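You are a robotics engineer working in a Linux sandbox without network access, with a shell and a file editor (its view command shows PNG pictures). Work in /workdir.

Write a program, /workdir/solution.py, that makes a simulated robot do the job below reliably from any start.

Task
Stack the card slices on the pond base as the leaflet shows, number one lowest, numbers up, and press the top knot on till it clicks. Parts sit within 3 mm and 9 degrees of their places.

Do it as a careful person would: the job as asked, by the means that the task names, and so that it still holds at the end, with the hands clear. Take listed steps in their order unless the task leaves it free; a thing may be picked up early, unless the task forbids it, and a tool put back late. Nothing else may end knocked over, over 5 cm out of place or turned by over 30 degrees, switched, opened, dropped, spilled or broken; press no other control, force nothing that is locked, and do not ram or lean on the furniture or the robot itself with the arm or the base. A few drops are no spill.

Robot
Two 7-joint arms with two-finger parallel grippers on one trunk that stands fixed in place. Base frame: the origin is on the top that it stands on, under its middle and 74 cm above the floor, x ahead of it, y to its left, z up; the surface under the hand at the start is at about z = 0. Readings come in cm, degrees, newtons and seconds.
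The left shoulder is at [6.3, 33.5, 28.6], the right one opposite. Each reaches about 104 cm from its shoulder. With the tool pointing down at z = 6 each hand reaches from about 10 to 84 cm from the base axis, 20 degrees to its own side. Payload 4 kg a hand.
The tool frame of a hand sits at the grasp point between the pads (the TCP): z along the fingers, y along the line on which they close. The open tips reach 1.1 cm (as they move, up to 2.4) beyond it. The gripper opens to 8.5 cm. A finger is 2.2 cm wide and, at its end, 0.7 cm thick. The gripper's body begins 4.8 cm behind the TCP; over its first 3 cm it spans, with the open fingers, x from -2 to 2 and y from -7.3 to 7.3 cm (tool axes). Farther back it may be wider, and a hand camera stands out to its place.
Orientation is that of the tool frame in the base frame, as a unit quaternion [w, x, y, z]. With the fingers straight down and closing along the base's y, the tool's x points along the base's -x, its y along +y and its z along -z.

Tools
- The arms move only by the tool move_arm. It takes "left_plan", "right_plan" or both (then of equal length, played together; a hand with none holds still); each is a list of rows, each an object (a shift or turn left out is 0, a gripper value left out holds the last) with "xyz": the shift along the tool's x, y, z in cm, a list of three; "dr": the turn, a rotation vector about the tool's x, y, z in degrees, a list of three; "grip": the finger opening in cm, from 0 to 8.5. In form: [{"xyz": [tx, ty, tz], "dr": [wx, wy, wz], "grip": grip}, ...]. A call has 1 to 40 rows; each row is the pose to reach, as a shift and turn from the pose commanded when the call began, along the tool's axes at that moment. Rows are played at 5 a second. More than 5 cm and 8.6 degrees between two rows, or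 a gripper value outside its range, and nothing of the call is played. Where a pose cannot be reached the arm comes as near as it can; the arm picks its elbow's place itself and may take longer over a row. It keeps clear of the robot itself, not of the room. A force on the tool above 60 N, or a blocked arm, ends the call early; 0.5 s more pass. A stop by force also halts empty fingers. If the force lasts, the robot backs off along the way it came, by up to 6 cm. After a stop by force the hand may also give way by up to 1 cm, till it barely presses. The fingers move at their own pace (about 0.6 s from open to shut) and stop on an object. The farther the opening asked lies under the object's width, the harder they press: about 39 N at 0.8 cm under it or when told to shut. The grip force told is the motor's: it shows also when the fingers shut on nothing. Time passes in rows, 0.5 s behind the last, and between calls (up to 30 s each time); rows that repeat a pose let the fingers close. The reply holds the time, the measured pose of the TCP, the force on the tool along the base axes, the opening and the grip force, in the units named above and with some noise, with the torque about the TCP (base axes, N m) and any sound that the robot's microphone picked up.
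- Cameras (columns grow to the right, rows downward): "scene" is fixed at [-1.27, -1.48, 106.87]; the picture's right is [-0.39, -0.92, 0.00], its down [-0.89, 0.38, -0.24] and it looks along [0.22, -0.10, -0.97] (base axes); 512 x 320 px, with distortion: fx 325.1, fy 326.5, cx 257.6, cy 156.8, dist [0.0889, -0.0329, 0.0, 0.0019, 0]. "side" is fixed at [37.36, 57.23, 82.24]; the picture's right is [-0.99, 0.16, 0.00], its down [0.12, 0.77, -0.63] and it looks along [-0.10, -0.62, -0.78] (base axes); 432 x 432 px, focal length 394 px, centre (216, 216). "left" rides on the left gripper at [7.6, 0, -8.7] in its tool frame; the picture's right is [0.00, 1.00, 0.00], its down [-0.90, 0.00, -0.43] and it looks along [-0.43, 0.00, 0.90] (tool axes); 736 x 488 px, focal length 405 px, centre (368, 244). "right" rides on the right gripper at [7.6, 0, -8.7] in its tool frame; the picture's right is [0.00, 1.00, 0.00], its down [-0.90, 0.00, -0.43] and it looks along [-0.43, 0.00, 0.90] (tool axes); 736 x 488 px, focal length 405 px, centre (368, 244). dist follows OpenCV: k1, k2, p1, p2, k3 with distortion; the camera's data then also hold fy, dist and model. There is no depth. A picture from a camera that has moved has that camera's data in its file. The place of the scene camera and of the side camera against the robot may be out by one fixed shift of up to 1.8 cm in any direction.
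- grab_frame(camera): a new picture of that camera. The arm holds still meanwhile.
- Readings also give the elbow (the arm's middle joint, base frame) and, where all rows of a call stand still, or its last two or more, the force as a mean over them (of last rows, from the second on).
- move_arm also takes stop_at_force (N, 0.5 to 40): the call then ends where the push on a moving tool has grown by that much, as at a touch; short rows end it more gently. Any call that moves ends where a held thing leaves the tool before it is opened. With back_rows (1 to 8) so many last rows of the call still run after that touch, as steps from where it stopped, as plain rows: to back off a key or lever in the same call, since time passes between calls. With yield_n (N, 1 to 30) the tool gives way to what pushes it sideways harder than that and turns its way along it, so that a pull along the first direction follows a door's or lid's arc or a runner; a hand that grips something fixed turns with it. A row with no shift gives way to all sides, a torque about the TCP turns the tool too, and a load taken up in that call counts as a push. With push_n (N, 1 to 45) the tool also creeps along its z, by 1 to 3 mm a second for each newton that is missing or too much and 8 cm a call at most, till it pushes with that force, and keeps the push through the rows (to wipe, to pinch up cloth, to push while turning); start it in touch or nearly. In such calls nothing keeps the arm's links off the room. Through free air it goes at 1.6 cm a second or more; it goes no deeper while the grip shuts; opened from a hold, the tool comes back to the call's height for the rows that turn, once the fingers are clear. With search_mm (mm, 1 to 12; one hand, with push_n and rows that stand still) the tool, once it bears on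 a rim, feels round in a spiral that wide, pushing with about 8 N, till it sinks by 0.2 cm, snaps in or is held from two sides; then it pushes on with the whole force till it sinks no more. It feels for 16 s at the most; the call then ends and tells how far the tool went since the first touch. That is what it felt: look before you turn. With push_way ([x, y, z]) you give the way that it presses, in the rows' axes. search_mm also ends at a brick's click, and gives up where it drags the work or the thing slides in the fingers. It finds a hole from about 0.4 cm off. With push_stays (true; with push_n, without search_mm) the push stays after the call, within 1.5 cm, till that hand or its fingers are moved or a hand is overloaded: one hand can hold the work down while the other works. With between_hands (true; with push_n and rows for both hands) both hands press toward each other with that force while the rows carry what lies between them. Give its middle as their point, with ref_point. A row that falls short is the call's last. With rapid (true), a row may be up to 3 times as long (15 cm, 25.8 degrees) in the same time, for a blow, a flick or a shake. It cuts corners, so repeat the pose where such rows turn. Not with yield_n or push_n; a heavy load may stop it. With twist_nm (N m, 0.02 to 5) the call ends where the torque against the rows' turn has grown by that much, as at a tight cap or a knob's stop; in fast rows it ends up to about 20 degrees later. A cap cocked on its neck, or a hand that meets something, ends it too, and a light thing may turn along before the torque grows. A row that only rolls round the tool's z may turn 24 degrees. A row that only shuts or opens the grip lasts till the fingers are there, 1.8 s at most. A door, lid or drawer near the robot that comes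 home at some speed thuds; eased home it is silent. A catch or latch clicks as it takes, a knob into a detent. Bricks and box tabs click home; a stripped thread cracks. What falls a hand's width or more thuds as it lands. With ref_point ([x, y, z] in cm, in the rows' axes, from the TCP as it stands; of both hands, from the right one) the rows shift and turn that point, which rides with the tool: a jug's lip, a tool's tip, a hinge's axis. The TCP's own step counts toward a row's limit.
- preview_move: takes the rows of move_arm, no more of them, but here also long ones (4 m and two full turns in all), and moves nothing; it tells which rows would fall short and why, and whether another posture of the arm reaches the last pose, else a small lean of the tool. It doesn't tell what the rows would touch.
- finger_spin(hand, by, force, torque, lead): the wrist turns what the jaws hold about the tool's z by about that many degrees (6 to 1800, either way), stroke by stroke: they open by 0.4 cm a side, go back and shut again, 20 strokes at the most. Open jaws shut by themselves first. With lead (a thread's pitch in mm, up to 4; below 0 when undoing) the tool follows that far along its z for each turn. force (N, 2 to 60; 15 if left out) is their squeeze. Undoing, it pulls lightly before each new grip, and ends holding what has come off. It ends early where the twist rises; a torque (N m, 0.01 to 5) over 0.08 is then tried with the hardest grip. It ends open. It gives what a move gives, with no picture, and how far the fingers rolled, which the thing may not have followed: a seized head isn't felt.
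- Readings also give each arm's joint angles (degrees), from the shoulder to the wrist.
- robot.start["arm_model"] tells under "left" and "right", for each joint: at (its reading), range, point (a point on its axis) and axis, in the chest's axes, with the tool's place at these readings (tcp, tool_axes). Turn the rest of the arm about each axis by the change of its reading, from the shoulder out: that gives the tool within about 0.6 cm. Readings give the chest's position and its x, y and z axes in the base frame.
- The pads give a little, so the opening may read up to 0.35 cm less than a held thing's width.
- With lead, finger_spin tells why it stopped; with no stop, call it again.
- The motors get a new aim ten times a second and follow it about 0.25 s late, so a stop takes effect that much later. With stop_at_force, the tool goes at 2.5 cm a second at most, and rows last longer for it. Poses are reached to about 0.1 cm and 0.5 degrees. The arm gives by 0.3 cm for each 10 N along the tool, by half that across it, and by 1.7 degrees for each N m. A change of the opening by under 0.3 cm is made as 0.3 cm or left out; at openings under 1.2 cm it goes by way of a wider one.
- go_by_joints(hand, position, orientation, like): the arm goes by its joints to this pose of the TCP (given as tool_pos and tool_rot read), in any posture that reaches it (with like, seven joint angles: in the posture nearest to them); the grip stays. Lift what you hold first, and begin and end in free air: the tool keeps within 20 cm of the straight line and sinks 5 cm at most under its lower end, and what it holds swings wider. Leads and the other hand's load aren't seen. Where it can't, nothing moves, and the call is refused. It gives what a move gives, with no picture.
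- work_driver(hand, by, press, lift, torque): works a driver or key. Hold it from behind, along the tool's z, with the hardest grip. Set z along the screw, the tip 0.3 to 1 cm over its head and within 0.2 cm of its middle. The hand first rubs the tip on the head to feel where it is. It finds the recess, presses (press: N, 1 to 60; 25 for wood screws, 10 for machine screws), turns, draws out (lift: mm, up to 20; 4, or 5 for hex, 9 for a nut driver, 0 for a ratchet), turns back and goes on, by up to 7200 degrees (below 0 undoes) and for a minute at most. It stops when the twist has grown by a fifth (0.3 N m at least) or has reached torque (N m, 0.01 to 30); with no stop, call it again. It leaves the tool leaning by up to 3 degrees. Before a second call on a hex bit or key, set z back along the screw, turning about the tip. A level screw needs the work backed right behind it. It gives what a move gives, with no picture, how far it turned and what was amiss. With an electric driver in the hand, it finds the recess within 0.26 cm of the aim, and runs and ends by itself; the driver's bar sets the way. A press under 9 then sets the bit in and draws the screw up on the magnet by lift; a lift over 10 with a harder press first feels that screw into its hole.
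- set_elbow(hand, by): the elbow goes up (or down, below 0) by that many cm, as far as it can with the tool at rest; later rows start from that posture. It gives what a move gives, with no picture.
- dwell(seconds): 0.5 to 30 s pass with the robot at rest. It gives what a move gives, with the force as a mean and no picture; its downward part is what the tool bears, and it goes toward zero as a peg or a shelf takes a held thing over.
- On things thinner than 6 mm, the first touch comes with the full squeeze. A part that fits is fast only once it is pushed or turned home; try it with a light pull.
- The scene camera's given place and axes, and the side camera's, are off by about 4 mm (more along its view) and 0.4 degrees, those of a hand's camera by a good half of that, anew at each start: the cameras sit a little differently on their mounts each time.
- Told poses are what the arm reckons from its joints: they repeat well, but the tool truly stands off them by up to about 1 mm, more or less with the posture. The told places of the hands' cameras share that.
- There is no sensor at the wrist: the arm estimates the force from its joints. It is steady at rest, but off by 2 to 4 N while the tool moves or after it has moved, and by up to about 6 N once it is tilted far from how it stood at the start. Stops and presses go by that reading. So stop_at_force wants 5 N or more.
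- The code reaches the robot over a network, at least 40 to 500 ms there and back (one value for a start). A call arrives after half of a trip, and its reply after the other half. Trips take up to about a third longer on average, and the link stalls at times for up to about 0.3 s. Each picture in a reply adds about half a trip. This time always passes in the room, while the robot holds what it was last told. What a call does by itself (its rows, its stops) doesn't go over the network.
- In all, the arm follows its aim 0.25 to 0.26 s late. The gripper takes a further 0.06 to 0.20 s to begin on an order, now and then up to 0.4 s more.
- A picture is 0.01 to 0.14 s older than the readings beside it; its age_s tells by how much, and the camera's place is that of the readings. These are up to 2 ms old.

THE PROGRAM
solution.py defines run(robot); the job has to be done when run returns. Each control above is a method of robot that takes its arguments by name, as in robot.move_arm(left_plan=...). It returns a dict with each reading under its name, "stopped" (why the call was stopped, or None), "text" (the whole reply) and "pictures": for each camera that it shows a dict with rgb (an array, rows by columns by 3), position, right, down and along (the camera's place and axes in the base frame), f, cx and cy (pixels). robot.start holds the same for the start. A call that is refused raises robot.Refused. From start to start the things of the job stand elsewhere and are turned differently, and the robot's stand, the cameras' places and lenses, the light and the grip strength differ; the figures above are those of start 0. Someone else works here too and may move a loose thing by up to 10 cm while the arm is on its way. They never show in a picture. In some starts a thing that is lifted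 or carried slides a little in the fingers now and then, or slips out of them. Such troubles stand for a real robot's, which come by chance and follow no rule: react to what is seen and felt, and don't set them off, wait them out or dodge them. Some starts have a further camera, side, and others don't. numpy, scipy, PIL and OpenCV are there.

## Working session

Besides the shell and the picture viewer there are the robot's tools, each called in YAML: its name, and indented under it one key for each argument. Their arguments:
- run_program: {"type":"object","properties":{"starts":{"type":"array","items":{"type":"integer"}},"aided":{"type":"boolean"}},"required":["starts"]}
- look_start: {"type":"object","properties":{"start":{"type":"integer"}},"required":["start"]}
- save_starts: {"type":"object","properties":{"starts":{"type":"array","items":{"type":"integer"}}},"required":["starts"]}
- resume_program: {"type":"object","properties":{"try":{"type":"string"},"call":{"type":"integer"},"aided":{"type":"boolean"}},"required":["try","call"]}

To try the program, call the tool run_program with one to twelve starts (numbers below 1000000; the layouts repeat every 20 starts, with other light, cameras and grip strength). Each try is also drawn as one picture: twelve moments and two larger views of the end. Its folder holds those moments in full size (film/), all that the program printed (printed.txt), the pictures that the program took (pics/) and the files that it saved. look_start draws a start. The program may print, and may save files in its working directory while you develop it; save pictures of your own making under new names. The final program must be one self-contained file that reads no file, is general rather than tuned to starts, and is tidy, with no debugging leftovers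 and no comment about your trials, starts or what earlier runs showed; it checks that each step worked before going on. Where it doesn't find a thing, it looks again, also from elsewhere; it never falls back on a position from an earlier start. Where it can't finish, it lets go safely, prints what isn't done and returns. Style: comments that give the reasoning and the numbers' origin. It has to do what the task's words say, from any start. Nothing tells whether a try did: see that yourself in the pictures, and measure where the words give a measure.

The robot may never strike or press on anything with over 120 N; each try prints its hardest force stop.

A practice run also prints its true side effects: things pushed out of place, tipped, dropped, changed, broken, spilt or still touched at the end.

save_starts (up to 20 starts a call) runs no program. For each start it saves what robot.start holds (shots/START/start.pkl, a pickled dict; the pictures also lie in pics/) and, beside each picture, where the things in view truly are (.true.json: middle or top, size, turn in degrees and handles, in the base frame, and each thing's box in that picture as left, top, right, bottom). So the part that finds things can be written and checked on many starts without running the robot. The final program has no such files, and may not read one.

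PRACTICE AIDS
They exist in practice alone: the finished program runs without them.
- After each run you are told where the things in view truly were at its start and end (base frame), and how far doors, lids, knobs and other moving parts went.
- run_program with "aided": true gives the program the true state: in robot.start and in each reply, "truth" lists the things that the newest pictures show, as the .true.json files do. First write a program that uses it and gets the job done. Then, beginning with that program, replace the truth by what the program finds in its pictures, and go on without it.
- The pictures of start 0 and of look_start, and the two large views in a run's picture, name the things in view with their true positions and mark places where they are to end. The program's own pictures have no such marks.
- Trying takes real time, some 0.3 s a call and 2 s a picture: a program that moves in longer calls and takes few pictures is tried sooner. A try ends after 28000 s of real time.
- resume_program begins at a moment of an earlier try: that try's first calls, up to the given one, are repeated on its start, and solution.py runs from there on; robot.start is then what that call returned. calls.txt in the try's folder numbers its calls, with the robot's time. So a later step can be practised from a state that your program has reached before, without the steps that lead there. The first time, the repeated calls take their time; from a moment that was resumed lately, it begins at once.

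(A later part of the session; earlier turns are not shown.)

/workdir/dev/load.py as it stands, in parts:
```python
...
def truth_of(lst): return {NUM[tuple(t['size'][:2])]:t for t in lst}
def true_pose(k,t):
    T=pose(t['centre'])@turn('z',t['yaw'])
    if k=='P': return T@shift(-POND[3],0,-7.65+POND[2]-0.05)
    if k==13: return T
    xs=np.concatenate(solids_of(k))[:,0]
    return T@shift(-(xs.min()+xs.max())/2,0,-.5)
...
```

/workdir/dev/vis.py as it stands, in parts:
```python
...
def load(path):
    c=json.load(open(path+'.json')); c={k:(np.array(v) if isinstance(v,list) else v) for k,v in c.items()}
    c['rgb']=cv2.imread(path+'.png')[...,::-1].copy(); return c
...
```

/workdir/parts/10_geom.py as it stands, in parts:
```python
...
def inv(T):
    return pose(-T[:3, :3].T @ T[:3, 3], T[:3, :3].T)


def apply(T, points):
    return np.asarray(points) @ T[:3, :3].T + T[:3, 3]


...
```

```bash
cd /workdir; cat parts/80_job.py
```

```text
# --------------------------------------------------------------------------
# The job.
# --------------------------------------------------------------------------

SURVEY_HEIGHT = 34.0   # well over the leaflet, whose place isn't known at first
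SQUEEZE = 1.3          # the fingers press hardest from 0.8 cm under a thing's width
MOST_STEPS = 24        # for one part; it takes 2 if all goes well, and 8 if it is dropped and lands face down


class GiveUp(Exception):
    """The job can't be finished."""


def name_of(number):
    return "the top knot" if number == KNOT else f"slice {number}"


def spun_like(T, other):
    """The round knot's pose T, turned about its own axis to be most like another."""
    x = (inv(T) @ other)[:2, :2]
    return T @ turn("z", np.degrees(np.arctan2(x[1, 0] - x[0, 1], x[0, 0] + x[1, 1])))


class Job:
    def __init__(self, robot):
        self.world = World()
        left, right = self.arms = [Arm(robot, side, self.world) for side in ("left", "right")]
        left.other, right.other = right, left
        self.arm = left       # the one that works; the other waits out of its way
        self.trust = {}       # how sure each loose part's pose is
        self.sighted = None   # the arm and the hand's pose for which the post's place was last measured
        self.tried = []       # the picks so far for the part that is next, each (arm, pose)
        self.misses = 0       # failed tries to put on the part that is held
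        self.clicked = False

    def use(self, arm):
        self.arm = arm.other
        arm.other.retire()
        self.arm = arm

    # ---- Looking about.

    def lookouts(self):
        """Arms and poses from which to see the table; the first four show all of it."""
        for x, ys, turned in ((33, (42, 12), 0), (42, (24, 0), 50), (24, (18, -4), -30), (42, (42,), -40)):
            for arm in self.arms:
                for y in ys:
                    yield arm, hand_pose((x, y * arm.outward, SURVEY_HEIGHT), (90 + turned) * arm.outward, 8)

    def visit(self, arm, T):
        """Bring an open hand to a lookout, if it can get there."""
        try:
            self.use(arm)
            arm.travel(T, FULL_OPEN)
            return True
        except Setback:
            return False

    def get_ready(self):
        for arm in self.arms:
            arm.play(straight(arm.at, lifted(arm.at, max(SURVEY_HEIGHT - arm.at[2, 3], 0))), FULL_OPEN)
        for arm in sorted(self.arms, key=lambda arm: -arm.outward * arm.at[1, 3]):
            arm.untwist()
            with contextlib.suppress(Setback):
                arm.retire()

    def survey(self):
        """Calibrate the cameras and find the board, the leaflet, the base and the loose parts."""
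        world, pictures, mounts = self.world, [], {arm: [] for arm in self.arms}
        for arm, T in self.lookouts():
            if not self.visit(arm, T):
                continue
            pictures.append((arm, arm.picture(), arm.opening))
            mounts[arm].append(camera_mount(*pictures[-1][1:]))
            arm.mount = max(mounts[arm], key=lambda entry: entry[1])[0]
            if len(pictures) < 4 or not all(mounts.values()):
                continue
            views = [View(picture, arm.mount, opening) for arm, picture, opening in pictures]
            board, base = find_board(views), find_base(views, world.stack)
            leaflet = None if board is None else find_leaflet(views, board)
            if base is not None and leaflet is not None:
                world.board, world.leaflet, world.base = board, leaflet, base
                for view in views:
                    self.study(view)
                dbg_world(self)  #DBG
                return
        raise GiveUp("the pond base, its board or the leaflet was not found")

    def masked(self, view):
        """The view without the posts and the leaflet, which has pictures of the parts."""
        world = self.world
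        return view.without([apply(world.base, s) for s in post_solids()] + [apply(world.leaflet, leaflet_solid())])

    def study(self, view):
        """Bring the loose parts up to date with a picture. Gives the numbers of those that it shows."""
        world, view = self.world, self.masked(view)
        self.trust = {number: min(trust, 0.95) for number, trust in self.trust.items()}  # things may have been moved
        found = find_slices(view, SLICES[world.stack:], world)
        seen = [number for number in found if self.accept(view, number, *found[number])]
        knot = find_knot(view, world)
        return seen + [KNOT] * bool(knot and self.accept(view, KNOT, *knot))

    def accept(self, view, number, merit, T):
        """Take a finding for true unless a surer one speaks against it. Near pictures count more."""
        parts, middle = self.world.parts, centre_of(number, T)
        trust = merit + 0.005 * view.scale(middle)
        rivals = [n for n, P in parts.items() if np.linalg.norm(centre_of(n, P) - middle) < 1.5]
        if any(self.trust[n] > trust for n in rivals) or (number in parts and trust < min(self.trust[number], 0.85)):
            return number in rivals
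        for n in rivals:
            del parts[n]
        self.world.note(number, T)
        self.trust[number] = trust
        return True

    def check_post(self, number, views):
        """Whether these views show the part on the post. It counts as stacked only if it is right down."""
        world, seat = self.world, self.world.seat(number)
        T = find_on_post([view.without([apply(world.base, s) for s in post_solids()]) for view in views], number, world)
        dbg_post(self, number, T)  #DBG
        if T is None:
            return False
        seated = T[2, 3] - seat[2, 3] < 0.3 and (self.clicked if number == KNOT else gap(seat, T)[1] < 6)
        if seated:
            world.stack = number
        else:
            world.parts[number], self.trust[number] = T, 1.0
        return True

    def search(self, number):
        """Find a part that fell or was moved: under the hand, on the post, then from ever farther lookouts."""
        world, near = self.world, self.arm.at[:3, 3]
        self.arm.set_grip(FULL_OPEN)
        if number in self.study(self.arm.look()) and self.trust[number] > 0.9:
            return
        stops = sorted(self.lookouts(), key=lambda entry: np.linalg.norm(entry[1][:3, 3] - near))
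        stops.insert(0 if np.linalg.norm((near - world.post_top())[:2]) < 10 else 4, None)
        for stop in stops:
            if stop is None:
                upright = hand_pose(world.post_top(), 90 * self.arm.outward)
                views = self.sights(upright)
                if self.check_post(number, views):
                    return
            else:
                views = [self.arm.look()] if self.visit(*stop) else []
            if any([number in self.study(view) for view in views]) and self.trust[number] > 0.8:
                return
        if number not in world.parts:
            raise GiveUp(f"{name_of(number)} was not found")

    # ---- Measuring where the post is.

    def sights(self, place):
        """Pictures of the post from both sides, with the hand turned much as at that place."""
        arm, top, views = self.arm, self.world.post_top(), []
        upright = pose(rot=rotation(unit(np.cross(place[:3, 2], -UP)) * np.radians(180 - tilt_of(place)))) @ place
        hand, obstacles = Hand(arm.opening, arm.load, arm.held), arm.obstacles()
        for side in sorted((6, -6), key=lambda side: side * (arm.at[:3, 3] - top) @ place[:3, 1]):
            for share, aside in itertools.product((0, 0.3, 0.6, 1), (1, 0.6)):
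                rot = between(place, upright, share)[:3, :3]
                # In the camera's frame the post's top is to stand beside the fingers, and 6 cm beyond them.
                T = pose(top - rot @ apply(MOUNT, (aside * side, -1.5, 19)), rot)
                rows = arm.strain(T) < 5 and arm.route(arm.at, T, hand, obstacles)
                if rows and arm.reaches(rows):
                    arm.move(rows)
                    views.append(arm.look())
                    break
        return views

    def sight(self, place):
        """A hole has 0.4 mm of play, and an arm is off by 1 mm or more. So measure with the arm as it will stand."""
        world = self.world
        if self.sighted and self.sighted[0] is self.arm and gap(self.sighted[1], place)[1] < 25:
            return
        views = self.sights(place)
        found = fit(base_edges(world.stack), world.base, views, (0.3, 0.3, 0.1, 0.1, 0.1, 1.0), 0.4, 8, pivot=PEG_TOP * UP)
        dbg_base(self, found)  #DBG
        if quality(found) < 0.5:
            if not self.arm.load:
                self.survey()
            raise Setback("the post is not seen where it was")
        world.base, self.sighted = found.pose, (self.arm, place)

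    # ---- Taking a part.

    def choose(self, number):
        """A plan that ends on the post or, failing that, on a spot where the part can be taken afresh; or None."""
        for final in (True, False):
            for plan in itertools.islice(plans(number, final, self.arms, self.world, self.tried), 12):
                self.use(plan.arm)
                if plan.arm.reaches(plan.way):
                    dbg_plan(self, number, plan, final)  #DBG
                    return plan
                print("  refused by preview", plan.arm.side, plan.grasp.cost)  #DBG
        return None

    def refit(self, number, views):
        """A loose part's pose from near pictures, with its merit."""
        T, pivot = self.world.parts[number], middle_of(number)
        if number == KNOT:
            found = fit(knot_edges, T, views, (0.3, 0.3, 0.3, 8.0, 8.0, 8.0), 0.2, pivot=pivot)
            if quality(found) < 0.9:  # from afar, its two ends look much alike
                found = max(found, fit_knot(views, centre_of(KNOT, found.pose)), key=quality)
        else:
            found = fit_slice(views, T, number, reach=0.25)
        return found.pose, merit_of(found, number, views, self.world)

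    def approach(self, number, plan):
        """Bring open fingers round a part, looking on the way, for somebody may move it. Gives its pose, or None."""
        world, arm, tool, views = self.world, self.arm, plan.grasp.tool, []
        for distance in (LOOK, HOVER):
            before = world.parts[number]
            arm.travel(backed(before @ tool, distance), plan.opening)
            if distance == LOOK:
                arm.raise_elbow()
            views.append(arm.look())
            T, merit = self.refit(number, views)
            dbg_part(self, number, T, merit)  #DBG
            if merit < 0.7:
                del world.parts[number]
            self.study(views[-1])
            if merit < 0.7:
                return None
            T = spun_like(T, before) if number == KNOT else T
            world.note(number, T)
            self.trust[number] = merit + 0.1
            change = gap(before @ tool, world.parts[number] @ tool)
            if np.greater(change, (1.5, 12)).any() or (np.greater(change, (0.3, 5)).any() and pick_cost(
                    plan, number, world.parts[number], arm.obstacles(number)) == np.inf):
                print("  replan %.2f moved %.2f %.1f" % (merit, *change))  #DBG
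                return None
        left = arm.feel(T @ tool)
        found = fit(edges_in_hand(number), T, [arm.look()], (0.15, 0.15, 0.05, 2.0, 2.0, 3.0), 0.25, pivot=middle_of(number))
        dbg_part(self, number, found.pose, quality(found))  #DBG
        del world.parts[number]
        if left < 0.3 and quality(found) > 0.55 and gap(found.pose @ tool, T @ tool)[0] < 0.4:
            return found.pose
        print("  backing off", left)  #DBG
        arm.move(straight(arm.at, backed(arm.at, LOOK)))
        return None

    def take(self, number):
        world = self.world
        here = centre_of(number, world.parts[number])
        plan = self.choose(number) if sum(np.linalg.norm(P[:3, 3] - here) < 3.5 for _, P in self.tried) < 5 else None
        if plan is None:
            self.nudge(number, apply(world.parts[number], SKIN[number]))
            return
        arm, grasp = self.arm, plan.grasp
        self.tried.append((arm, world.parts[number] @ grasp.tool))
        if plan.final:
            self.sight(plan.target @ grasp.tool)  # now, so that the part is carried no longer than need be
        T = self.approach(number, plan) if number in world.parts else None
        if T is None:
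            return
        arm.set_grip(grasp.width - SQUEEZE)
        print("  grip", number, "width %.2f opening %.2f" % (grasp.width, arm.opening), arm.squeeze, arm.force)  #DBG
        if arm.squeeze < 3 or abs(arm.opening - grasp.width) > 0.7:
            raise Setback("the fingers did not close on it")
        arm.load, arm.held = number, inv(arm.real) @ T
        self.misses = 0 if plan.final else 3
        arm.rise(lift_for(T, world), 1.7)
        self.weigh_up()

    def weigh_up(self):
        """Measure how the part sits between the fingers, where it may have slid."""
        arm = self.arm
        view = arm.look()
        found = find_in_hand(view.from_tool(), arm.load, arm.held)
        dbg_held(self, arm, found)  #DBG
        if quality(found) < 0.6:
            self.misses = 3
            raise Setback("it is not made out between the fingers")
        arm.held = found.pose
        return view

    def nudge(self, number, points):
        """Push a part that no hand can take to where it lies flat and has more room."""
        for arm, start, end in itertools.islice(nudges(number, points, self.arms, self.world, self.tried), 12):
            self.use(arm)
            rows = arm.route(arm.at, backed(start, HOVER), hand_of(arm.opening), arm.obstacles())
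            if rows and arm.reaches(rows + [start, end]):
                print("  nudge", arm.side, start[:3, 3], end[:3, 3])  #DBG
                arm.move(rows, 0)
                self.world.parts.pop(number, None)
                self.tried.append((arm, start))
                if arm.feel(start) < 0.3:
                    arm.feel(end)
                print("  nudged", arm.real[:3, 3], arm.force)  #DBG
                arm.play(straight(arm.at, backed(arm.at, LOOK)))
                return
        raise GiveUp(f"no hand can get at {name_of(number)}")

    # ---- Putting it down.

    def target_for(self, targets):
        """The best of the targets for the part as it is held, or None. If a finger lands first, it drops the last 2 mm."""
        arm = self.arm
        return best_target(arm, arm.obstacles(), Grasp(inv(arm.held), arm.opening), targets, 0.2)[1]

    def let_go(self):
        self.arm.load = None
        self.arm.set_grip(self.arm.opening + RELEASE)

    def lay_down(self):
        arm = self.arm
        targets = rest_targets(arm.load, self.world)(Grasp(inv(arm.held), arm.opening))
        while (target := self.target_for(targets)) is not None:
            place = target @ inv(arm.held)
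            rows = arm.route(arm.at, lifted(place, 2), Hand(arm.opening, arm.load, arm.held), arm.obstacles())
            if rows and arm.reaches(rows + [place]):
                print("  lay down", target[:3, 3], "tilt %.0f lean %.0f" % (tilt_of(target), 180 - tilt_of(place)))  #DBG
                arm.move(rows)
                arm.feel(place)
                self.let_go()
                arm.move(straight(arm.at, backed(arm.at, LOOK), 2.0))
                return
            targets = [(cost, T) for cost, T in targets if not np.less(gap(T, target), (5, 40)).all()]
        raise Setback("there is no room to lay it down")

    def line_up(self, number):
        """Bring the held part just over the post's tip. Gives the hand's pose at the seat, or None if it can't get there."""
        world, arm = self.world, self.arm
        seat = self.target_for(seat_targets(number, world))
        if seat is None:
            return None
        self.sight(seat @ inv(arm.held))
        seat = spun_like(world.seat(number), seat) if number == KNOT else world.seat(number)
        above = world.post_top()[2] - seat[2, 3] + 0.8
        arm.travel(lifted(seat @ inv(arm.held), above + 1.5))
        view = self.weigh_up()
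        found = fit(base_edges(world.stack), world.base, [view], (0.1, 0.1, 0.1, 0.1, 0.1, 0.5), 0.2, 3, pivot=PEG_TOP * UP)
        print("  base check %.2f" % quality(found), found.seen, (found.pose - world.base)[:3, 3])  #DBG
        if found.seen[0] > 0.15 and found.score[0] < 0.4:
            raise Setback("the base has been moved")
        seat = spun_like(seat, arm.at @ arm.held) if number == KNOT else seat
        if self.target_for([(0, seat)]) is None:
            return None
        place = seat @ inv(arm.held)
        arm.move(straight(arm.at, lifted(place, above)))
        dbg_thread(self, arm, lifted(place, above))  #DBG
        return place

    def thread(self, place):
        """Guide a slice down the post to its seat; let go of early, it would tip and jam."""
        left = self.arm.feel(place)
        print("  thread left %.2f" % left, self.arm.force, "off", (self.arm.real - place)[:3, 3])  #DBG
        return left < 0.6

    def press(self, place):
        """Push the knot down till it clicks. If it lands beside the peg, the hand feels round for it."""
        arm = self.arm
        arm.sounds = ""
        left = arm.feel(place, 0.2)
        print("  knot left %.2f" % left, (arm.real - place)[:3, 3], arm.force)  #DBG
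        try:
            for force in (12, 20, 30):  # push fits take 6 to 30 N
                if "snap" not in arm.sounds:
                    search = {"search_mm": 4} if (arm.real - place)[2, 3] > 0.6 else {}
                    arm.play([arm.at] * 8, push_n=force, push_way=arm.downwards(), **search)
                    print("  push", force, search, (arm.real - place)[:3, 3], arm.force, arm.sounds)  #DBG
        finally:
            self.clicked = "snap" in arm.sounds
        return self.clicked

    def put_on(self, number):
        arm = self.arm
        place = self.line_up(number) if self.misses < 3 else None
        if place is None:
            self.lay_down()
        elif self.press(place) if number == KNOT else self.thread(place):
            self.let_go()
            arm.play(straight(arm.at, lifted(arm.at, 6), 2.0))
            self.check_post(number, [self.arm.look()])
        else:
            raise Setback("it caught on the post")

    # ---- The whole.

    def recover(self):
        """After a setback: let go of what is not held properly and get the hand up, straight off the post."""
        arm = self.arm
        self.sighted, self.misses = None, self.misses + 1
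        with contextlib.suppress(Setback):
            if not arm.load and arm.squeeze > 3:
                self.let_go()
            arm.rise(max(OVER_POST - Hand(arm.opening, arm.load, arm.held).lowest(arm.at), 0))

    def add(self, number):
        """Get the next part onto the post, doing at each step what its present state calls for."""
        self.sighted, self.tried = None, []
        for _ in range(MOST_STEPS):
            try:
                if self.arm.load:
                    self.put_on(number)
                elif number in self.world.parts:
                    self.take(number)
                else:
                    self.search(number)
            except Setback as setback:
                print(f"{name_of(number)}: {setback}; trying again")
                self.recover()
            if self.world.stack == number:
                return
        raise GiveUp(f"{name_of(number)} would not go on")

    def clear_hands(self):
        """Lay down what is still held, and take both hands well away from the work."""
        with contextlib.suppress(Setback):
            if self.arm.load:
                self.lay_down()
        with contextlib.suppress(Setback):
            if self.arm.load:
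                self.arm.feel(lifted(self.arm.at, -self.arm.at[2, 3]))
                self.let_go()
        self.recover()
        for arm in (self.arm.other, self.arm):
            with contextlib.suppress(Setback):
                arm.retire()


def run(robot):
    job = Job(robot)
    try:
        job.get_ready()
        job.survey()
        for number in PARTS:
            job.add(number)
        print("Done: all twelve slices are stacked and the top knot has clicked.")
    except (GiveUp, Setback) as trouble:
        print(f"Stopped, since {trouble}. Not put on: {', '.join(map(name_of, PARTS[job.world.stack:]))}.")
    finally:
        job.clear_hands()
```

```bash
cd /workdir; grep -n -B3 -A60 'HARNESS drops 7' runs/010_start22/log.txt | cut -c1-190; echo ======; grep -n -B12 -A14 'post is not seen' runs/010_start22/log.txt | cut -c1-190
```

```text
131-  [242] refit merit 0.97 [ 38.88 -35.05   0.13] tilt 0.3 err [ 0.08 -0.05  0.13] yaw -0.5 tilt 0.3/0.0
132-  grip 7 width 3.00 opening 2.97 32.2 [ 1.2 -0.6 -0.8]
133-  [245] held q 0.88 seen [0.83] shift [ 0.02  0.07 -0.06] turn [-0.23  0.16 -0.41] open 2.97 err [ 0.15 -0.05  0.15] yaw 0.1 tilt 0.6/0.0
134:  [246] HARNESS drops 7
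135-    [246 move_arm] heard: thud
136-slice 7: it slipped out of the fingers; trying again
137-  [255] not on post
138-[268 t=358] PLAN 7 right  at [31.88  1.97  3.72] cost 0.6 lean 11/10
139-  [274] base q 0.94 [1. 1.] moved [ 0.15  0.01 -0.01] yaw -89.2 err [0.2  0.02 0.13]
140-  [276] refit merit 0.79 [31.96  2.19  2.78] tilt 1.4 err [ 0.25 -0.01 -0.32] yaw -90.1 tilt 1.4/0.0
141-  replan 0.79 moved 0.59 90.1
142-Stopped, since no hand can get at slice 7. Not put on: slice 7, slice 8, slice 9, slice 10, slice 11, slice 12, the top knot.
143-TRUE 1:3.6/-90/0 2:4.6/-90/0 3:5.6/-90/0 4:6.6/-90/0 5:7.6/-90/0 6:8.6/-89/0 7:3.6/-68/0 8:1.4/-90/0 9:1.4/-145/0 10:0.5/-81/0 11:1.0/-29/14 12:1.4/-110/0 13:1.8/59/88
144-END calls 278 t 397.2 cpu 80.524800924
======
62-  [118] base q 0.36 [0.78 0.78] moved [-0.01  0.01 -0.03] yaw -89.9 err [-0.07  0.01  0.02]
63-base [27.87  6.75  3.24] -89.1 leaflet [52.25  3.94] board [32.47  3.98]
64-  part 4 [27.82  6.88 14.43] 0.95 err [-0.06  0.05 -0.01] yaw 0.7 tilt 11.8/12.0
65-  part 5 [32.54 -8.94  0.91] 1.05 err [ 0.15 -0.04  0.03] yaw 0.1 tilt 0.3/0.0
66-  part 6 [32.35 23.96  0.91] 0.95 err [-0.04 -0.08  0.03] yaw 0.1 tilt 0.3/0.0
67-  part 7 [ 39.07 -35.3    0.05] 1.01 err [ 0.26 -0.32  0.05] yaw 1.3 tilt 2.0/0.0
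68-  part 8 [22.4  31.77  0.93] 0.95 err [ 0.01 -0.22  0.03] yaw 0.6 tilt 1.0/0.0
69-  part 9 [46.26 27.66  0.92] 0.95 err [-0.07  0.04  0.02] yaw 1.1 tilt 0.5/0.0
70-  part 10 [ 11.92 -23.33   0.04] 0.92 err [ 0.03 -0.13  0.04] yaw -2.7 tilt 1.0/0.0
71-  part 11 [41.44 38.43  0.53] 0.95 err [-0.06  0.05  0.02] yaw 1.4 tilt 14.0/14.0
72-  part 12 [ 42.55 -24.46   0.9 ] 1.00 err [0.15 0.04 0.  ] yaw 0.2 tilt 0.1/0.0
73-  part 13 [46.39  5.78  1.78] 0.95 err [-0.01  0.04  0.05] yaw -96.0 tilt 86.2/88.0
74:slice 4: the post is not seen where it was; trying again
75-[129 t=174] PLAN 4 right  at [27.82  6.88 14.43] cost 0.6 lean 22/10
76-  [135] base q 0.53 [1. 1.] moved [ 0.13 -0.01 -0.01] yaw -90.0 err [ 0.11 -0.07  0.13]
77-  [137] refit merit 0.98 [28.02  6.82 14.46] tilt 12.8 err [ 0.12 -0.01 -0.  ] yaw 0.6 tilt 12.8/12.0
78-  [139] refit merit 0.96 [27.99  6.83 14.47] tilt 12.2 err [ 0.1  -0.01  0.02] yaw 0.6 tilt 12.2/12.0
79-  [141] refit merit 0.94 [28.01  6.82 14.51] tilt 12.3 err [ 0.12 -0.01  0.06] yaw 0.6 tilt 12.3/12.0
80-  grip 4 width 5.60 opening 5.61 32.4 [-1.7 -2.4  1.3]
81-  [144] held q 0.98 seen [0.89] shift [-0.   -0.05 -0.01] turn [ 0.45 -0.15  0.44] open 5.61 err [ 0.06 -0.04  0.14] yaw 0.3 tilt 12.1/12.0
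82-  [146] held q 0.97 seen [0.89] shift [ 0. -0. -0.] turn [ 0.51 -0.07  0.05] open 5.61 err [ 0.12 -0.04  0.15] yaw 0.2 tilt 0.0/0.0
83-  base check 1.00 [0.31] [-0.05  0.01 -0.01]
84-  [147] above off [ 0.03 -0.04 -0.02] 0.16 force [ 1.2 -0.8 -1.7] q [ 43.  19. -16. 108.   1.  44.  32.]
85-  thread left 0.06 [ 0.1 -0.8 -1.6] off [-0.02  0.03 -0.04]
86-  [151] on post [-0.09  0.02 -0.  ] 0.4 true [27.9, 3.7, 6.6]
87-[152 t=198] PLAN 5 right  at [32.47 -8.81  1.05] cost 0.6 lean 11/10
88-  [158] base q 0.96 [0.97 0.98] moved [ 0.    0.05 -0.02] yaw -89.7 err [ 0.11 -0.02  0.1 ]
```

```bash
cd /workdir; grep -n -A50 'HARNESS drops 4' runs/010_start28/log.txt | cut -c1-170; echo =====; grep -n -A70 'HARNESS drops 6' runs/010_start9/log.txt | cut -c1-170; cat dev/replay.py tmp/sh.py dev/load.py
```

```text
65:  [116] HARNESS drops 4
66-slice 4: it slipped out of the fingers; trying again
67-  [125] on post [-0.07 -0.02  7.91] 6.9 true [32.9, -6.3, 14.2]
68-[126 t=166] PLAN 4 right  at [33.   -3.14 14.12] cost 0.6 lean 16/10
69-  [132] base q 0.49 [1. 1.] moved [-0.    0.03  0.02] yaw -89.8 err [0.12 0.03 0.13]
70-base [33.04 -3.2   3.27] -90.2 leaflet [ 57.24 -11.14] board [37.55 -5.97]
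71-  part 4 [33.   -3.14 14.12] 0.95 err [0.13 0.03 0.11] yaw -0.1 tilt 6.8/8.0
72-  part 5 [ 37.55 -18.94   0.94] 1.03 err [ 0.14 -0.04  0.04] yaw 0.0 tilt 1.0/0.0
73-  part 6 [37.57 14.02  0.93] 0.95 err [ 0.16 -0.02  0.08] yaw -0.1 tilt 1.1/0.0
74-  part 7 [ 50.95 -35.82   0.92] 0.95 err [ 0.25 -0.31  0.02] yaw 0.6 tilt 0.7/0.0
75-  part 8 [24.17 32.18  0.02] 0.95 err [0.17 0.08 0.02] yaw 1.1 tilt 0.5/0.0
76-  part 9 [51.2  25.57  0.93] 0.95 err [ 0.05 -0.15  0.04] yaw 1.2 tilt 0.9/0.0
77-  part 10 [ 20.07 -34.95   0.48] 0.99 err [ 0.07 -0.25 -0.03] yaw -1.4 tilt 11.5/12.0
78-  part 11 [37.58 21.98  0.93] 0.95 err [ 0.17 -0.02  0.03] yaw 0.1 tilt 0.7/0.0
79-  part 12 [ 40.99 -32.69   0.93] 0.97 err [0.09 0.11 0.03] yaw -0.0 tilt 1.0/0.0
80-  part 13 [52.2  -5.3   1.78] 1.03 err [ 0.15 -0.03  0.03] yaw 101.1 tilt 87.6/88.0
81-slice 4: the post is not seen where it was; trying again
82-[145 t=194] PLAN 4 left  at [33.   -3.14 14.12] cost 0.6 lean 16/10
83-  [151] base q 0.45 [0.81 0.81] moved [-0.03 -0.08 -0.14] yaw -90.2 err [ 0.11 -0.08  0.04]
84-base [33.07 -3.21  3.3 ] -90.0 leaflet [ 57.28 -11.15] board [37.58 -5.97]
85-  part 4 [33.   -3.14 14.12] 0.95 err [0.13 0.03 0.11] yaw -0.1 tilt 6.8/8.0
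86-  part 5 [ 37.6  -18.95   0.95] 1.03 err [ 0.19 -0.05  0.06] yaw -0.0 tilt 1.3/0.0
87-  part 6 [37.58 14.01  0.93] 0.95 err [ 0.17 -0.04  0.09] yaw -0.1 tilt 1.0/0.0
88-  part 7 [ 51.15 -35.49   0.82] 0.95 err [ 0.45  0.02 -0.08] yaw -0.8 tilt 1.3/0.0
89-  part 8 [24.18 32.16  0.03] 0.95 err [0.19 0.06 0.03] yaw 0.6 tilt 0.9/0.0
90-  part 9 [51.22 25.56  0.94] 0.95 err [ 0.07 -0.16  0.05] yaw 0.9 tilt 0.9/0.0
91-  part 10 [ 20.33 -34.48   0.61] 0.97 err [0.31 0.22 0.1 ] yaw 0.2 tilt 12.9/12.0
92-  part 11 [37.58 21.99  0.92] 0.95 err [ 0.18 -0.02  0.02] yaw -0.1 tilt 0.5/0.0
93-  part 12 [ 41.08 -32.82   0.91] 0.98 err [ 0.18 -0.02  0.01] yaw -1.2 tilt 0.2/0.0
94-  part 13 [52.25 -5.31  1.78] 1.03 err [ 0.21 -0.04  0.03] yaw 99.3 tilt 87.2/88.0
95-slice 4: the post is not seen where it was; trying again
96-[162 t=221] PLAN 4 right  at [33.   -3.14 14.12] cost 0.6 lean 16/10
97-  [169] base q 0.41 [0.8 0.8] moved [-0.03  0.08 -0.02] yaw -89.9 err [0.14 0.08 0.18]
98-base [33.06 -3.19  3.29] -90.3 leaflet [ 57.26 -11.12] board [37.56 -5.98]
99-  part 4 [33.   -3.14 14.12] 0.95 err [0.13 0.03 0.11] yaw -0.1 tilt 6.8/8.0
100-  part 5 [ 37.57 -18.92   0.94] 1.03 err [ 0.16 -0.02  0.04] yaw -0.0 tilt 1.0/0.0
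101-  part 6 [37.59 14.04  0.93] 0.95 err [ 0.17 -0.01  0.08] yaw -0.1 tilt 1.1/0.0
102-  part 7 [ 51.15 -35.49   0.82] 0.95 err [ 0.45  0.02 -0.08] yaw -0.8 tilt 1.3/0.0
103-  part 8 [24.18 32.19  0.03] 0.95 err [0.19 0.09 0.03] yaw 1.0 tilt 0.8/0.0
104-  part 9 [51.21 25.58  0.93] 0.95 err [ 0.06 -0.14  0.04] yaw 0.9 tilt 0.8/0.0
105-  part 10 [ 20.1  -34.88   0.49] 0.98 err [ 0.1  -0.17 -0.02] yaw 0.5 tilt 11.8/12.0
106-  part 11 [37.58 21.99  0.92] 0.95 err [ 0.18 -0.02  0.02] yaw 2.0 tilt 0.4/0.0
107-  part 12 [ 41.05 -32.79   0.91] 0.97 err [0.14 0.01 0.01] yaw -1.4 tilt 0.5/0.0
108-  part 13 [52.22 -5.3   1.78] 1.02 err [ 0.18 -0.03  0.04] yaw 97.4 tilt 87.0/88.0
109-slice 4: the post is not seen where it was; trying again
110-[182 t=255] PLAN 4 right  at [33.   -3.14 14.12] cost 1.8 lean 36/30
111-  [189] base q 0.33 [0.62 0.62] moved [-0.05  0.08 -0.05] yaw -89.7 err [0.11 0.09 0.14]
112-base [33.04 -3.2   3.31] -89.9 leaflet [ 57.27 -11.15] board [37.56 -5.98]
113-  part 4 [33.   -3.14 14.12] 0.95 err [0.13 0.03 0.11] yaw -0.1 tilt 6.8/8.0
114-  part 5 [ 37.58 -18.92   0.96] 1.03 err [ 0.17 -0.02  0.05] yaw -0.0 tilt 1.3/0.0
115-  part 6 [37.62 13.96  1.06] 0.95 err [ 0.15 -0.05  0.4 ] yaw -0.3 tilt 6.5/0.0
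=====
83:  [156] HARNESS drops 6
84-slice 6: it slipped out of the fingers; trying again
85-  nudge left [41.71 13.47  3.6 ] [37.97 17.22  3.6 ]
86-  nudged [37.98 17.28  3.6 ] [ 0.7  0.1 -0.5]
87-  nudge left [39.85 16.33  3.6 ] [36.1  20.08  3.6 ]
88-  nudged [36.12 20.1   3.6 ] [ 1.5 -0.6 -1.6]
89-  nudge left [38.09 19.66  3.6 ] [34.34 23.4   3.6 ]
90-  nudged [34.32 23.43  3.57] [1.7 0.1 0.5]
91-  nudge left [34.19 22.41  3.6 ] [32.16 27.31  3.6 ]
92-  nudged [32.21 27.3   3.67] [ 1.5 -2.2  0.2]
93-  nudge left [38.51 32.86  3.6 ] [33.61 30.84  3.6 ]
94-  nudged [33.63 30.83  3.6 ] [ 1.6  1.2 -0.4]
95-  nudge left [35.82 30.95  3.6 ] [30.92 28.92  3.6 ]
96-  nudged [30.93 28.9   3.59] [ 1.3  0.4 -0.8]
97-  nudge left [36.19 23.64  3.6 ] [31.29 25.66  3.6 ]
98-  nudged [31.33 25.68  3.65] [0.  0.8 0.1]
99-  nudge left [32.1  25.23  3.83] [27.2  27.26  3.83]
100-  nudged [27.22 27.23  3.81] [ 2.7 -0.8  0.2]
101-  nudge left [30.05 31.19  3.83] [25.15 29.17  3.83]
102-  nudged [25.17 29.16  3.85] [1.9 0.8 0.3]
103-[225 t=330] PLAN 6 right RELAY at [18.98 28.57  1.94] cost 3.0 lean 50/70
104-  [227] refit merit 1.00 [19.39 28.34  2.12] tilt 179.6 err [ 0.33 -0.11  0.24] yaw 0.4 tilt 179.6/180.0
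105-  [229] refit merit 0.43 [19.28 28.26  1.96] tilt 176.4 err [ 0.21 -0.2   0.04] yaw 0.7 tilt 176.4/180.0
106-    [230 preview] row 31: joint 6, 7 at its end (1 is at the shoulder); short by 0.2 cm 
107-  refused by preview right 3.0
108-    [231 preview] row 31: joint 6, 7 at its end (1 is at the shoulder); short by 0.2 cm 
109-  refused by preview right 3.0
110-    [232 preview] row 31: joint 6, 7 at its end (1 is at the shoulder); short by 0.2 cm 
111-  refused by preview right 5.799999999999999
112-    [233 preview] row 31: joint 6, 7 at its end (1 is at the shoulder); short by 0.2 cm 
113-  refused by preview right 5.799999999999999
114-    [234 preview] row 31: joint 6, 7 at its end (1 is at the shoulder); short by 0.2 cm 
115-  refused by preview right 8.6
116-    [235 preview] row 31: joint 6, 7 at its end (1 is at the shoulder); short by 0.2 cm 
117-  refused by preview right 8.6
118-    [236 preview] row 30: joint 6, 7 at its end (1 is at the shoulder); short by 0.3 cm 
119-  nudge right [19.74 23.99  3.6 ] [23.49 27.73  3.6 ]
120-  nudged [23.46 27.72  3.55] [ 1.7 -0.5 -1.7]
121-Stopped, since slice 6 would not go on. Not put on: slice 6, slice 7, slice 8, slice 9, slice 10, slice 11, slice 12, the top knot.
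122-TRUE 1:3.6/-90/0 2:4.6/-90/0 3:5.6/-90/0 4:6.6/-89/0 5:7.6/-89/0 6:1.4/-22/180 7:1.0/119/19 8:1.4/-90/0 9:1.1/-26/12 10:1.4/92/0 11:1.4/-19/0 12:1.2/98/29 13:0.9/-107
123-END calls 245 t 360.7 cpu 49.264788834
exec(open('/workdir/dev/load.py').read())
class Stop(BaseException): pass
class Fake:
    class Refused(Exception): pass
    def __init__(s,run,upto):
        s.start,s.log=pickle.load(open('/workdir/runs/'+run+'/log.pkl','rb')); s.i=0; s.upto=upto; s.truth=truth_of(s.start.get('truth',[]))
    def __getattr__(s,n):
        def g(**k):
            if s.i>=len(s.log): raise Stop
            c,name,kw,rep=s.log[s.i]
            if c>s.upto: raise Stop
            if name!=n: print('DIVERGED at',c,name,n); raise Stop
            s.i+=1; s.truth.update(truth_of(rep.get('truth',[]))); return rep
        return g
for _n in 'world plan part held base post thread'.split(): globals()['dbg_'+_n]=lambda *a:None
def replay(run,upto,survey_only=False):
    r=Fake(run,upto); job=Job(r)
    try:
        job.get_ready(); job.survey()
        if not survey_only:
            for n in PARTS: job.add(n)
    except Stop: pass
    return job,r
exec(open('/workdir/dev/load.py').read())
# sh.py RUN out cols calls... : montage of pictures by call number
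sh=shots_of(sys.argv[1]); ims=[]
for c in sys.argv[4:]:
    im=sh[int(c)][1]['rgb'][...,::-1].copy(); cv2.putText(im,c,(5,20),0,.7,(255,0,255),2); ims.append(cv2.resize(im,None,fx=.7,fy=.7,interpolation=cv2.INTER_AREA))
cols=int(sys.argv[3])
while len(ims)%cols: ims.append(0*ims[0])
cv2.imwrite(sys.argv[2],np.vstack([np.hstack(ims[i:i+cols]) for i in range(0,len(ims),cols)]))
import glob,pickle,sys,json,time
for _f in sorted(glob.glob('/workdir/parts/*.py')): exec(compile(open(_f).read(),_f,'exec'))
np.set_printoptions(precision=3,suppress=True,linewidth=200)
sys.path.insert(0,'/workdir/dev')
from vis import hcat,vcat,rect
NUM={(7.4,4.0):1,(9.4,5.2):2,(10.8,5.8):3,(11.8,5.6):4,(12.0,4.8):5,(11.9,3.6):6,(3.0,3.0):7,(3.8,3.8):8,(6.2,4.5):9,(4.8,4.8):10,(4.4,4.4):11,(3.3,3.3):12,(1.8,1.8):13,(42.0,19.3):'L',(66.0,31.0):'B',(17.6,12.8):'P'}
def truth_of(lst): return {NUM[tuple(t['size'][:2])]:t for t in lst}
def true_pose(k,t):
    T=pose(t['centre'])@turn('z',t['yaw'])
    if k=='P': return T@shift(-POND[3],0,-7.65+POND[2]-0.05)
    if k==13: return T
    xs=np.concatenate(solids_of(k))[:,0]
    return T@shift(-(xs.min()+xs.max())/2,0,-.5)
def pictures(run):
    st,log=pickle.load(open(run+'/log.pkl','rb')); last=st; out=[]
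    for n,k,rep in log:
        if n=='grab_frame':
            h=k['camera']
            if h in('left','right'): out.append((h,rep['pictures'][h],last[h+'_opening'],truth_of(rep.get('truth',[]))))
        elif 'left_opening' in rep: last=rep
    return st,out
def draw(view,edges,box=None,z=2,reach=None,pad=15):
    P=np.concatenate([view.project(e.points) for e in edges])
    lo=np.clip(P.min(0)-pad,0,view.size-20).astype(int); hi=np.clip(P.max(0)+pad,lo+20,view.size).astype(int)
    if box: lo,hi=np.array(box[:2]),np.array(box[2:])
    if z is None: z=240/max(hi-lo)
    im=cv2.resize(view.image[lo[1]:hi[1],lo[0]:hi[0],::-1].astype(np.uint8),None,fx=z,fy=z,interpolation=cv2.INTER_CUBIC)
    for e in edges:
        e=e.where(view.shows(view.project(e.points)))
        if not len(e.points): continue
        o,c=find_edge(view,e,2.0)
        for p,oo,cc in zip(view.project(e.points),o,c):
            q=((p-lo+.5)*z-.5)*16
            cv2.circle(im,(int(q[0]),int(q[1])),14,(255,0,0) if abs(oo)<.9 and cc>.5 else (255,0,255),-1,cv2.LINE_AA,4)
    return im
def calib(p,op):
    v=View(p,MOUNT,op); v.hidden[:]=0; v.camera=MOUNT.copy(); v.eye=MOUNT[:3,3]
    f=fit(finger_edges,np.eye(4),[v],(.2,.2,.2,.25,.25,.25),reach=.35,rounds=8,pivot=MOUNT[:3,3])
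    return inv(f.pose)@MOUNT
def true_leaflet(t): return pose([*t['centre'][:2],0])@turn('z',t['yaw']+90)@shift(-9.65)
def true_world(TT):
    w=World(); w.base=true_pose('P',TT['P']); w.leaflet=true_leaflet(TT['L']); w.board=pose([*TT['B']['centre'][:2],0])@turn('z',TT['B']['yaw']+90); return w
def box_centre(k,T):
    xs=np.concatenate(solids_of(k)); return apply(T,(xs.min(0)+xs.max(0))/2)
def shots_of(run):
    "call -> (side, View with calibrated mount, truth)"
    st,log=pickle.load(open('/workdir/runs/'+run+'/log.pkl','rb')); op={s:st[s+'_opening'] for s in('left','right')}; out={}; mounts={}; tr={}
    if len(log[0])==3: log=[(i+1,*e) for i,e in enumerate(log)]
    for n,name,kw,rep in log:
        if 'left_opening' in rep: op={s:rep[s+'_opening'] for s in op}
        tr={**tr,**truth_of(rep.get('truth',[]))}
        if name=='grab_frame' and kw['camera'] in op:
            s=kw['camera']; p=rep['pictures'][s]
            if s not in mounts: mounts[s]=camera_mount(p,op[s])[0]
            out[n]=(s,p,mounts[s],op[s],tr)
    return out
def view_of(e): return View(e[1],e[2],e[3])
```

```bash
cd /workdir; ls runs/010_start22 runs/010_start22/pics | head -30; grep -v '^ *$' runs/010_start22/calls.txt | tail -14 | cut -c1-100; OMP_NUM_THREADS=1 python3 tmp/sh.py 010_start22 tmp/a.png 2 255 274 276 118; sed -n 116,135p runs/010_start28/log.txt | cut -c1-170
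```

```text
runs/010_start22:
calls.txt
film
film.png
log.pkl
log.txt
pics
printed.txt
solution.py

runs/010_start22/pics:
000_left.json
000_left.png
000_right.json
000_right.png
000_scene.json
000_scene.png
000_side.json
000_side.png
009_left.json
009_left.png
011_left.json
011_left.png
015_right.json
015_right.png
017_right.json
017_right.png
022_right.json
022_right.png
025_right.json
265 347.6 s move_arm
266 347.7 s grab_frame
267 357.6 s move_arm
268 357.8 s preview_move
269 357.9 s preview_move
270 361.4 s move_arm
271 361.5 s grab_frame
272 361.7 s preview_move
273 363.0 s move_arm
274 363.1 s grab_frame
275 364.6 s move_arm
276 364.7 s grab_frame
277 393.3 s move_arm
278 397.2 s move_arm
  part 7 [ 51.15 -35.49   0.82] 0.95 err [ 0.45  0.02 -0.08] yaw -0.8 tilt 1.3/0.0
  part 8 [24.16 32.17  0.01] 0.95 err [0.16 0.07 0.01] yaw 1.2 tilt 0.4/0.0
  part 9 [51.19 25.55  0.93] 0.95 err [ 0.03 -0.16  0.04] yaw 0.6 tilt 0.8/0.0
  part 10 [ 20.1  -34.93   0.49] 0.99 err [ 0.1  -0.22 -0.02] yaw -0.5 tilt 11.7/12.0
  part 11 [37.56 22.03  0.93] 0.95 err [0.16 0.02 0.03] yaw 0.5 tilt 0.9/0.0
  part 12 [ 41.06 -32.79   0.92] 0.97 err [0.15 0.01 0.02] yaw 3.2 tilt 0.7/0.0
  part 13 [52.25 -5.3   1.78] 1.04 err [ 0.2  -0.03  0.02] yaw 101.5 tilt 87.9/88.0
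slice 4: the post is not seen where it was; trying again
[203 t=291] PLAN 4 right  at [33.   -3.14 14.12] cost 0.6 lean 16/10
  [209] base q 0.51 [1. 1.] moved [-0.    0.04 -0.05] yaw -89.9 err [0.14 0.03 0.16]
  [212] refit merit 0.95 [33.04 -3.14 14.06] tilt 6.5 err [0.14 0.02 0.02] yaw -0.3 tilt 6.5/8.0
  [214] refit merit 0.94 [33.01 -3.14 14.06] tilt 6.9 err [0.13 0.02 0.03] yaw -0.2 tilt 6.9/8.0
  [216] refit merit 0.90 [33.   -3.14 14.12] tilt 7.3 err [0.13 0.02 0.08] yaw -0.2 tilt 7.3/8.0
  grip 4 width 5.60 opening 5.60 28.6 [-1.  -3.2 -0.4]
  [219] held q 0.85 seen [0.88] shift [ 0.03 -0.03 -0.01] turn [ 0.66 -0.14  0.38] open 5.60 err [0.08 0.04 0.11] yaw 0.5 tilt 8.0/8.0
  [221] held q 0.91 seen [0.88] shift [ 0.   -0.01 -0.01] turn [0.4  0.07 0.01] open 5.60 err [0.09 0.03 0.11] yaw 0.2 tilt 0.5/0.0
  base check 0.99 [0.35] [-0.01 -0.03  0.04]
  [222] above off [-0.02  0.03  0.04] 0.18 force [-2.  -1.8 -0.9] q [  3.  19. -46. 115.  11.  44.  37.]
  thread left 0.04 [-0.8 -0.6  1. ] off [ 0.01  0.03 -0.02]
  [226] on post [-0.03  0.03 -0.03] 0.3 true [32.9, -6.3, 6.6]
```

View /workdir/tmp/a.png

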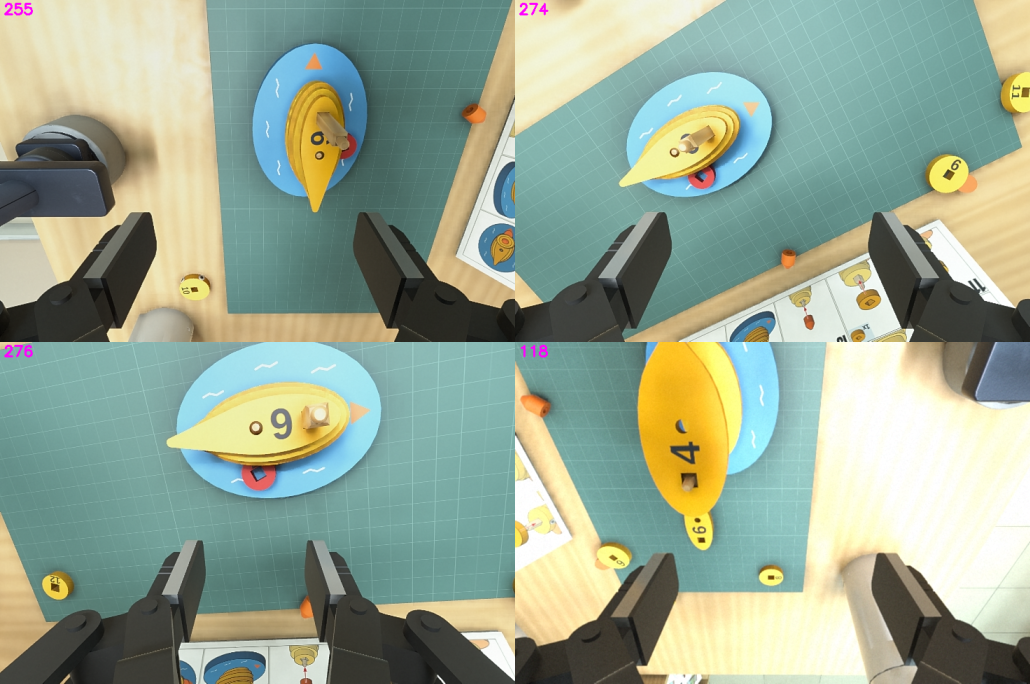

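```bash
cd /workdir; cat tmp/p.sh; ls tmp/*.py | tr '\n' ' '; cat dev/ed.py; cat tmp/why2.py
```

```text
export OMP_NUM_THREADS=1; python3 tmp/plan1.py 0 > tmp/o0 & python3 tmp/plan1.py 1 > tmp/o1; wait; sort -n tmp/o0 tmp/o1 | python3 -c "
import sys,re
for l in sys.stdin:
    it=re.split(r' (?=\d+:)',l.strip()); print(it[0],' | '.join(x for x in it[1:] if re.search('NO|RELAY',x)))"
tmp/a.py tmp/base1.py tmp/base2.py tmp/bias.py tmp/cal.py tmp/det1.py tmp/det2.py tmp/f1.py tmp/fin1.py tmp/fin2.py tmp/fin3.py tmp/hand1.py tmp/inh.py tmp/jt.py tmp/k1.py tmp/knot1.py tmp/leaf1.py tmp/leaf2.py tmp/mont.py tmp/ov.py tmp/plan1.py tmp/r1.py tmp/r2.py tmp/sh.py tmp/shape.py tmp/shape2.py tmp/tab.py tmp/track.py tmp/wall.py tmp/why.py tmp/why2.py def sub(f,a,b,n=1):
    f=f if '/' in f else [p for p in __import__('glob').glob('/workdir/parts/'+f+'*')][0]
    s=open(f).read(); assert s.count(a)>=1,(f,a); assert n==0 or s.count(a)==n,(f,a,s.count(a)); open(f,'w').write(s.replace(a,b))
def block(f,a,b,new):
    f=[p for p in __import__('glob').glob('/workdir/parts/'+f+'*')][0]
    s=open(f).read(); i=s.index(a); j=s.index(b,i) if b else len(s); open(f,'w').write(s[:i]+new+s[j:])
exec(open('/workdir/tmp/plan1.py').read().split('for i in range(int')[0])
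import collections
def setup(i,k):
    r=R(); r.start=pickle.load(open('shots/%d/start.pkl'%i,'rb')); w=true_world(TT[i])
    L,Rr=Arm(r,'left',w),Arm(r,'right',w); L.other=Rr; Rr.other=L
    for A in (L,Rr): A.at=A.park; A.joints=A.posture(A.park)
    w.parts={n:tilt_pose(n,TT[i][n],w) for n in range(k,14) if n in TT[i]}; w.stack=k-1
    return w,L,Rr
def why(w,L,Rr,k):
    T=w.parts[k]; print('part',k,T[:3,3],'yaw %.0f tilt %.0f'%(yaw_of(T),tilt_of(T)),'up',T[2,:3],'base',w.base[:3,3],'leaf',w.leaflet[:2,3],'board',w.board[:2,3])
    for arm in (L,Rr):
        ob=arm.obstacles(k)
        for g in slice_grasps(k,T):
            if not g.exact: continue
            pk=T@g.tool; hands=(hand_of(g.width+.7),hand_of(g.width)); Ps=[pk,backed(pk,5),backed(pk,13),lifted(pk,13)]
            pl=w.seat(k)@g.tool
            st=[arm.strain(P) for P in Ps]
            if max(st)<np.inf: print(arm.side[0],'c%.1f'%g.cost,'z',pk[:3,2].round(2),'x',pk[:3,0].round(1),'strain %.1f'%max(st),'air %.2f'%min(ob.air(h,pk) for h in hands),'room',np.round([ob.room(hands[0],P) for P in Ps],1),'seat %.1f'%best_target(arm,ob,g,[(0,w.seat(k))])[0])
if __name__=='__main__' and len(sys.argv)>2:
    w,L,Rr=setup(int(sys.argv[1]),int(sys.argv[2])); why(w,L,Rr,int(sys.argv[2]))
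```

```bash
cd /workdir; cat > tmp/drops.py <<'E'
exec(open('/workdir/dev/load.py').read())
import re,os
# where dropped parts came to rest, in the base's frame
for d in sorted(glob.glob('runs/0[01][07-9]_start*')):
    if not os.path.exists(d+'/log.pkl'): continue
    st,log=pickle.load(open(d+'/log.pkl','rb'))
    if len(log[0])==3: continue
    txt=open(d+'/log.txt').read() if os.path.exists(d+'/log.txt') else ''
    tr=truth_of(st.get('truth',[])); pend=None
    ev=[(int(m.group(1)),int(m.group(2))) for m in re.finditer(r'\[(\d+)\] HARNESS drops (\d+)',txt)]
    for c,k in ev:
        last=None
        for n,name,kw,rep in log:
            t=truth_of(rep.get('truth',[])); tr.update(t)
            if n>c and name=='grab_frame' and k in t: last=t[k]; break
        if last:
            B=true_pose('P',tr['P']); p=apply(inv(B),last['centre'])
            print(d[5:],k,'local',p.round(1),'tilt',last.get('tilt',0),'world',last['centre'])
E
OMP_NUM_THREADS=1 python3 tmp/drops.py
```

```text
010_start10 1 local [-3.8 -1.1  0.5] tilt 0 world [26.8, 5.6, 3.6]
010_start10 2 local [17.6 19.  -1.7] tilt 0 world [46.9, -15.8, 1.4]
010_start10 3 local [21.2 -7.5 -1.7] tilt 0 world [20.4, -19.4, 1.4]
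010_start10 6 local [-13.5   4.6  -1.7] tilt 0 world [32.5, 15.3, 1.4]
010_start10 7 local [ 6.8  8.3 -1.7] tilt 180 world [36.2, -5.0, 1.4]
010_start10 10 local [30.8 -2.6 -1.7] tilt 0 world [25.3, -29.0, 1.4]
010_start10 11 local [-14.3   7.7  -1.7] tilt 0 world [35.6, 16.1, 1.4]
010_start21 1 local [2.2 0.  0.5] tilt 0 world [32.9, 4.6, 3.6]
010_start21 3 local [ 2.6  0.  11.3] tilt 13 world [32.9, 4.2, 14.4]
010_start21 8 local [0.1 0.  7.5] tilt 0 world [32.9, 6.8, 10.6]
010_start21 9 local [-34.7  21.3  -2.6] tilt 0 world [54.2, 41.6, 0.5]
010_start21 10 local [16.1  5.5 -1.7] tilt 0 world [38.4, -9.2, 1.4]
010_start21 13 local [ 3.4 15.2 -1.3] tilt 126 world [48.1, 3.5, 1.8]
010_start22 4 local [ 3.1  0.  11.2] tilt 12 world [27.9, 3.7, 14.3]
010_start22 6 local [-9.9  9.1 -1.7] tilt 0 world [37.0, 16.7, 1.4]
010_start22 7 local [4.6 3.8 0.5] tilt 0 world [31.7, 2.2, 3.6]
010_start24 1 local [-9.8 -4.2 -1.7] tilt 0 world [28.7, 6.6, 1.4]
010_start24 2 local [19.4 13.8 -1.7] tilt 0 world [46.7, -22.6, 1.4]
010_start24 6 local [-6.4  5.3 -1.7] tilt 0 world [38.2, 3.2, 1.4]
010_start24 7 local [34.3 12.7 -1.7] tilt 0 world [45.6, -37.5, 1.4]
010_start24 9 local [-19.8  15.9  -1.7] tilt 0 world [48.8, 16.6, 1.4]
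010_start24 12 local [10.6  9.7 -1.7] tilt 0 world [42.6, -13.8, 1.4]
010_start24 13 local [-12.7   6.3  -1.3] tilt 90 world [39.2, 9.5, 1.8]
010_start28 2 local [2.3 0.1 1.5] tilt 0 world [33.0, -5.5, 4.6]
010_start28 4 local [ 3.1  0.  11.1] tilt 8 world [32.9, -6.3, 14.2]
010_start28 6 local [4.  0.  7.4] tilt 6 world [32.9, -7.2, 10.5]
010_start28 7 local [21.6 15.5 -1.7] tilt 0 world [48.4, -24.8, 1.4]
010_start28 10 local [5.7 0.6 6.5] tilt 1 world [33.5, -8.9, 9.6]
010_start28 11 local [-16.5   5.3  -1.7] tilt 0 world [38.2, 13.3, 1.4]
010_start31 1 local [2.3 0.1 0.5] tilt 0 world [28.0, 14.5, 3.6]
010_start31 7 local [0.  0.  6.5] tilt 0 world [27.9, 16.8, 9.6]
010_start31 8 local [-8.7  1.4 -1.7] tilt 0 world [29.3, 25.5, 1.4]
010_start31 10 local [12.1 -9.7 -1.7] tilt 0 world [18.2, 4.7, 1.4]
010_start31 12 local [3.2 5.2 0.5] tilt 0 world [33.1, 13.6, 3.6]
010_start31 13 local [-9.7 12.8 -1.3] tilt 88 world [40.7, 26.5, 1.8]
010_start32 4 local [3.1 0.  3.5] tilt 0 world [32.9, 13.7, 6.6]
010_start32 6 local [-13.4   4.7  -1.7] tilt 0 world [37.6, 30.2, 1.4]
010_start32 7 local [31.4  7.  -1.7] tilt 0 world [39.9, -14.6, 1.4]
010_start32 11 local [-1.9  3.7  2. ] tilt 52 world [36.6, 18.7, 5.1]
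010_start32 13 local [15.9 23.5 -2.2] tilt 92 world [56.4, 0.9, 0.9]
010_start9 3 local [2.6 0.  2.5] tilt 0 world [22.9, 14.2, 5.6]
010_start9 6 local [-2.3 13.3 -1.7] tilt 180 world [36.2, 19.1, 1.4]
```

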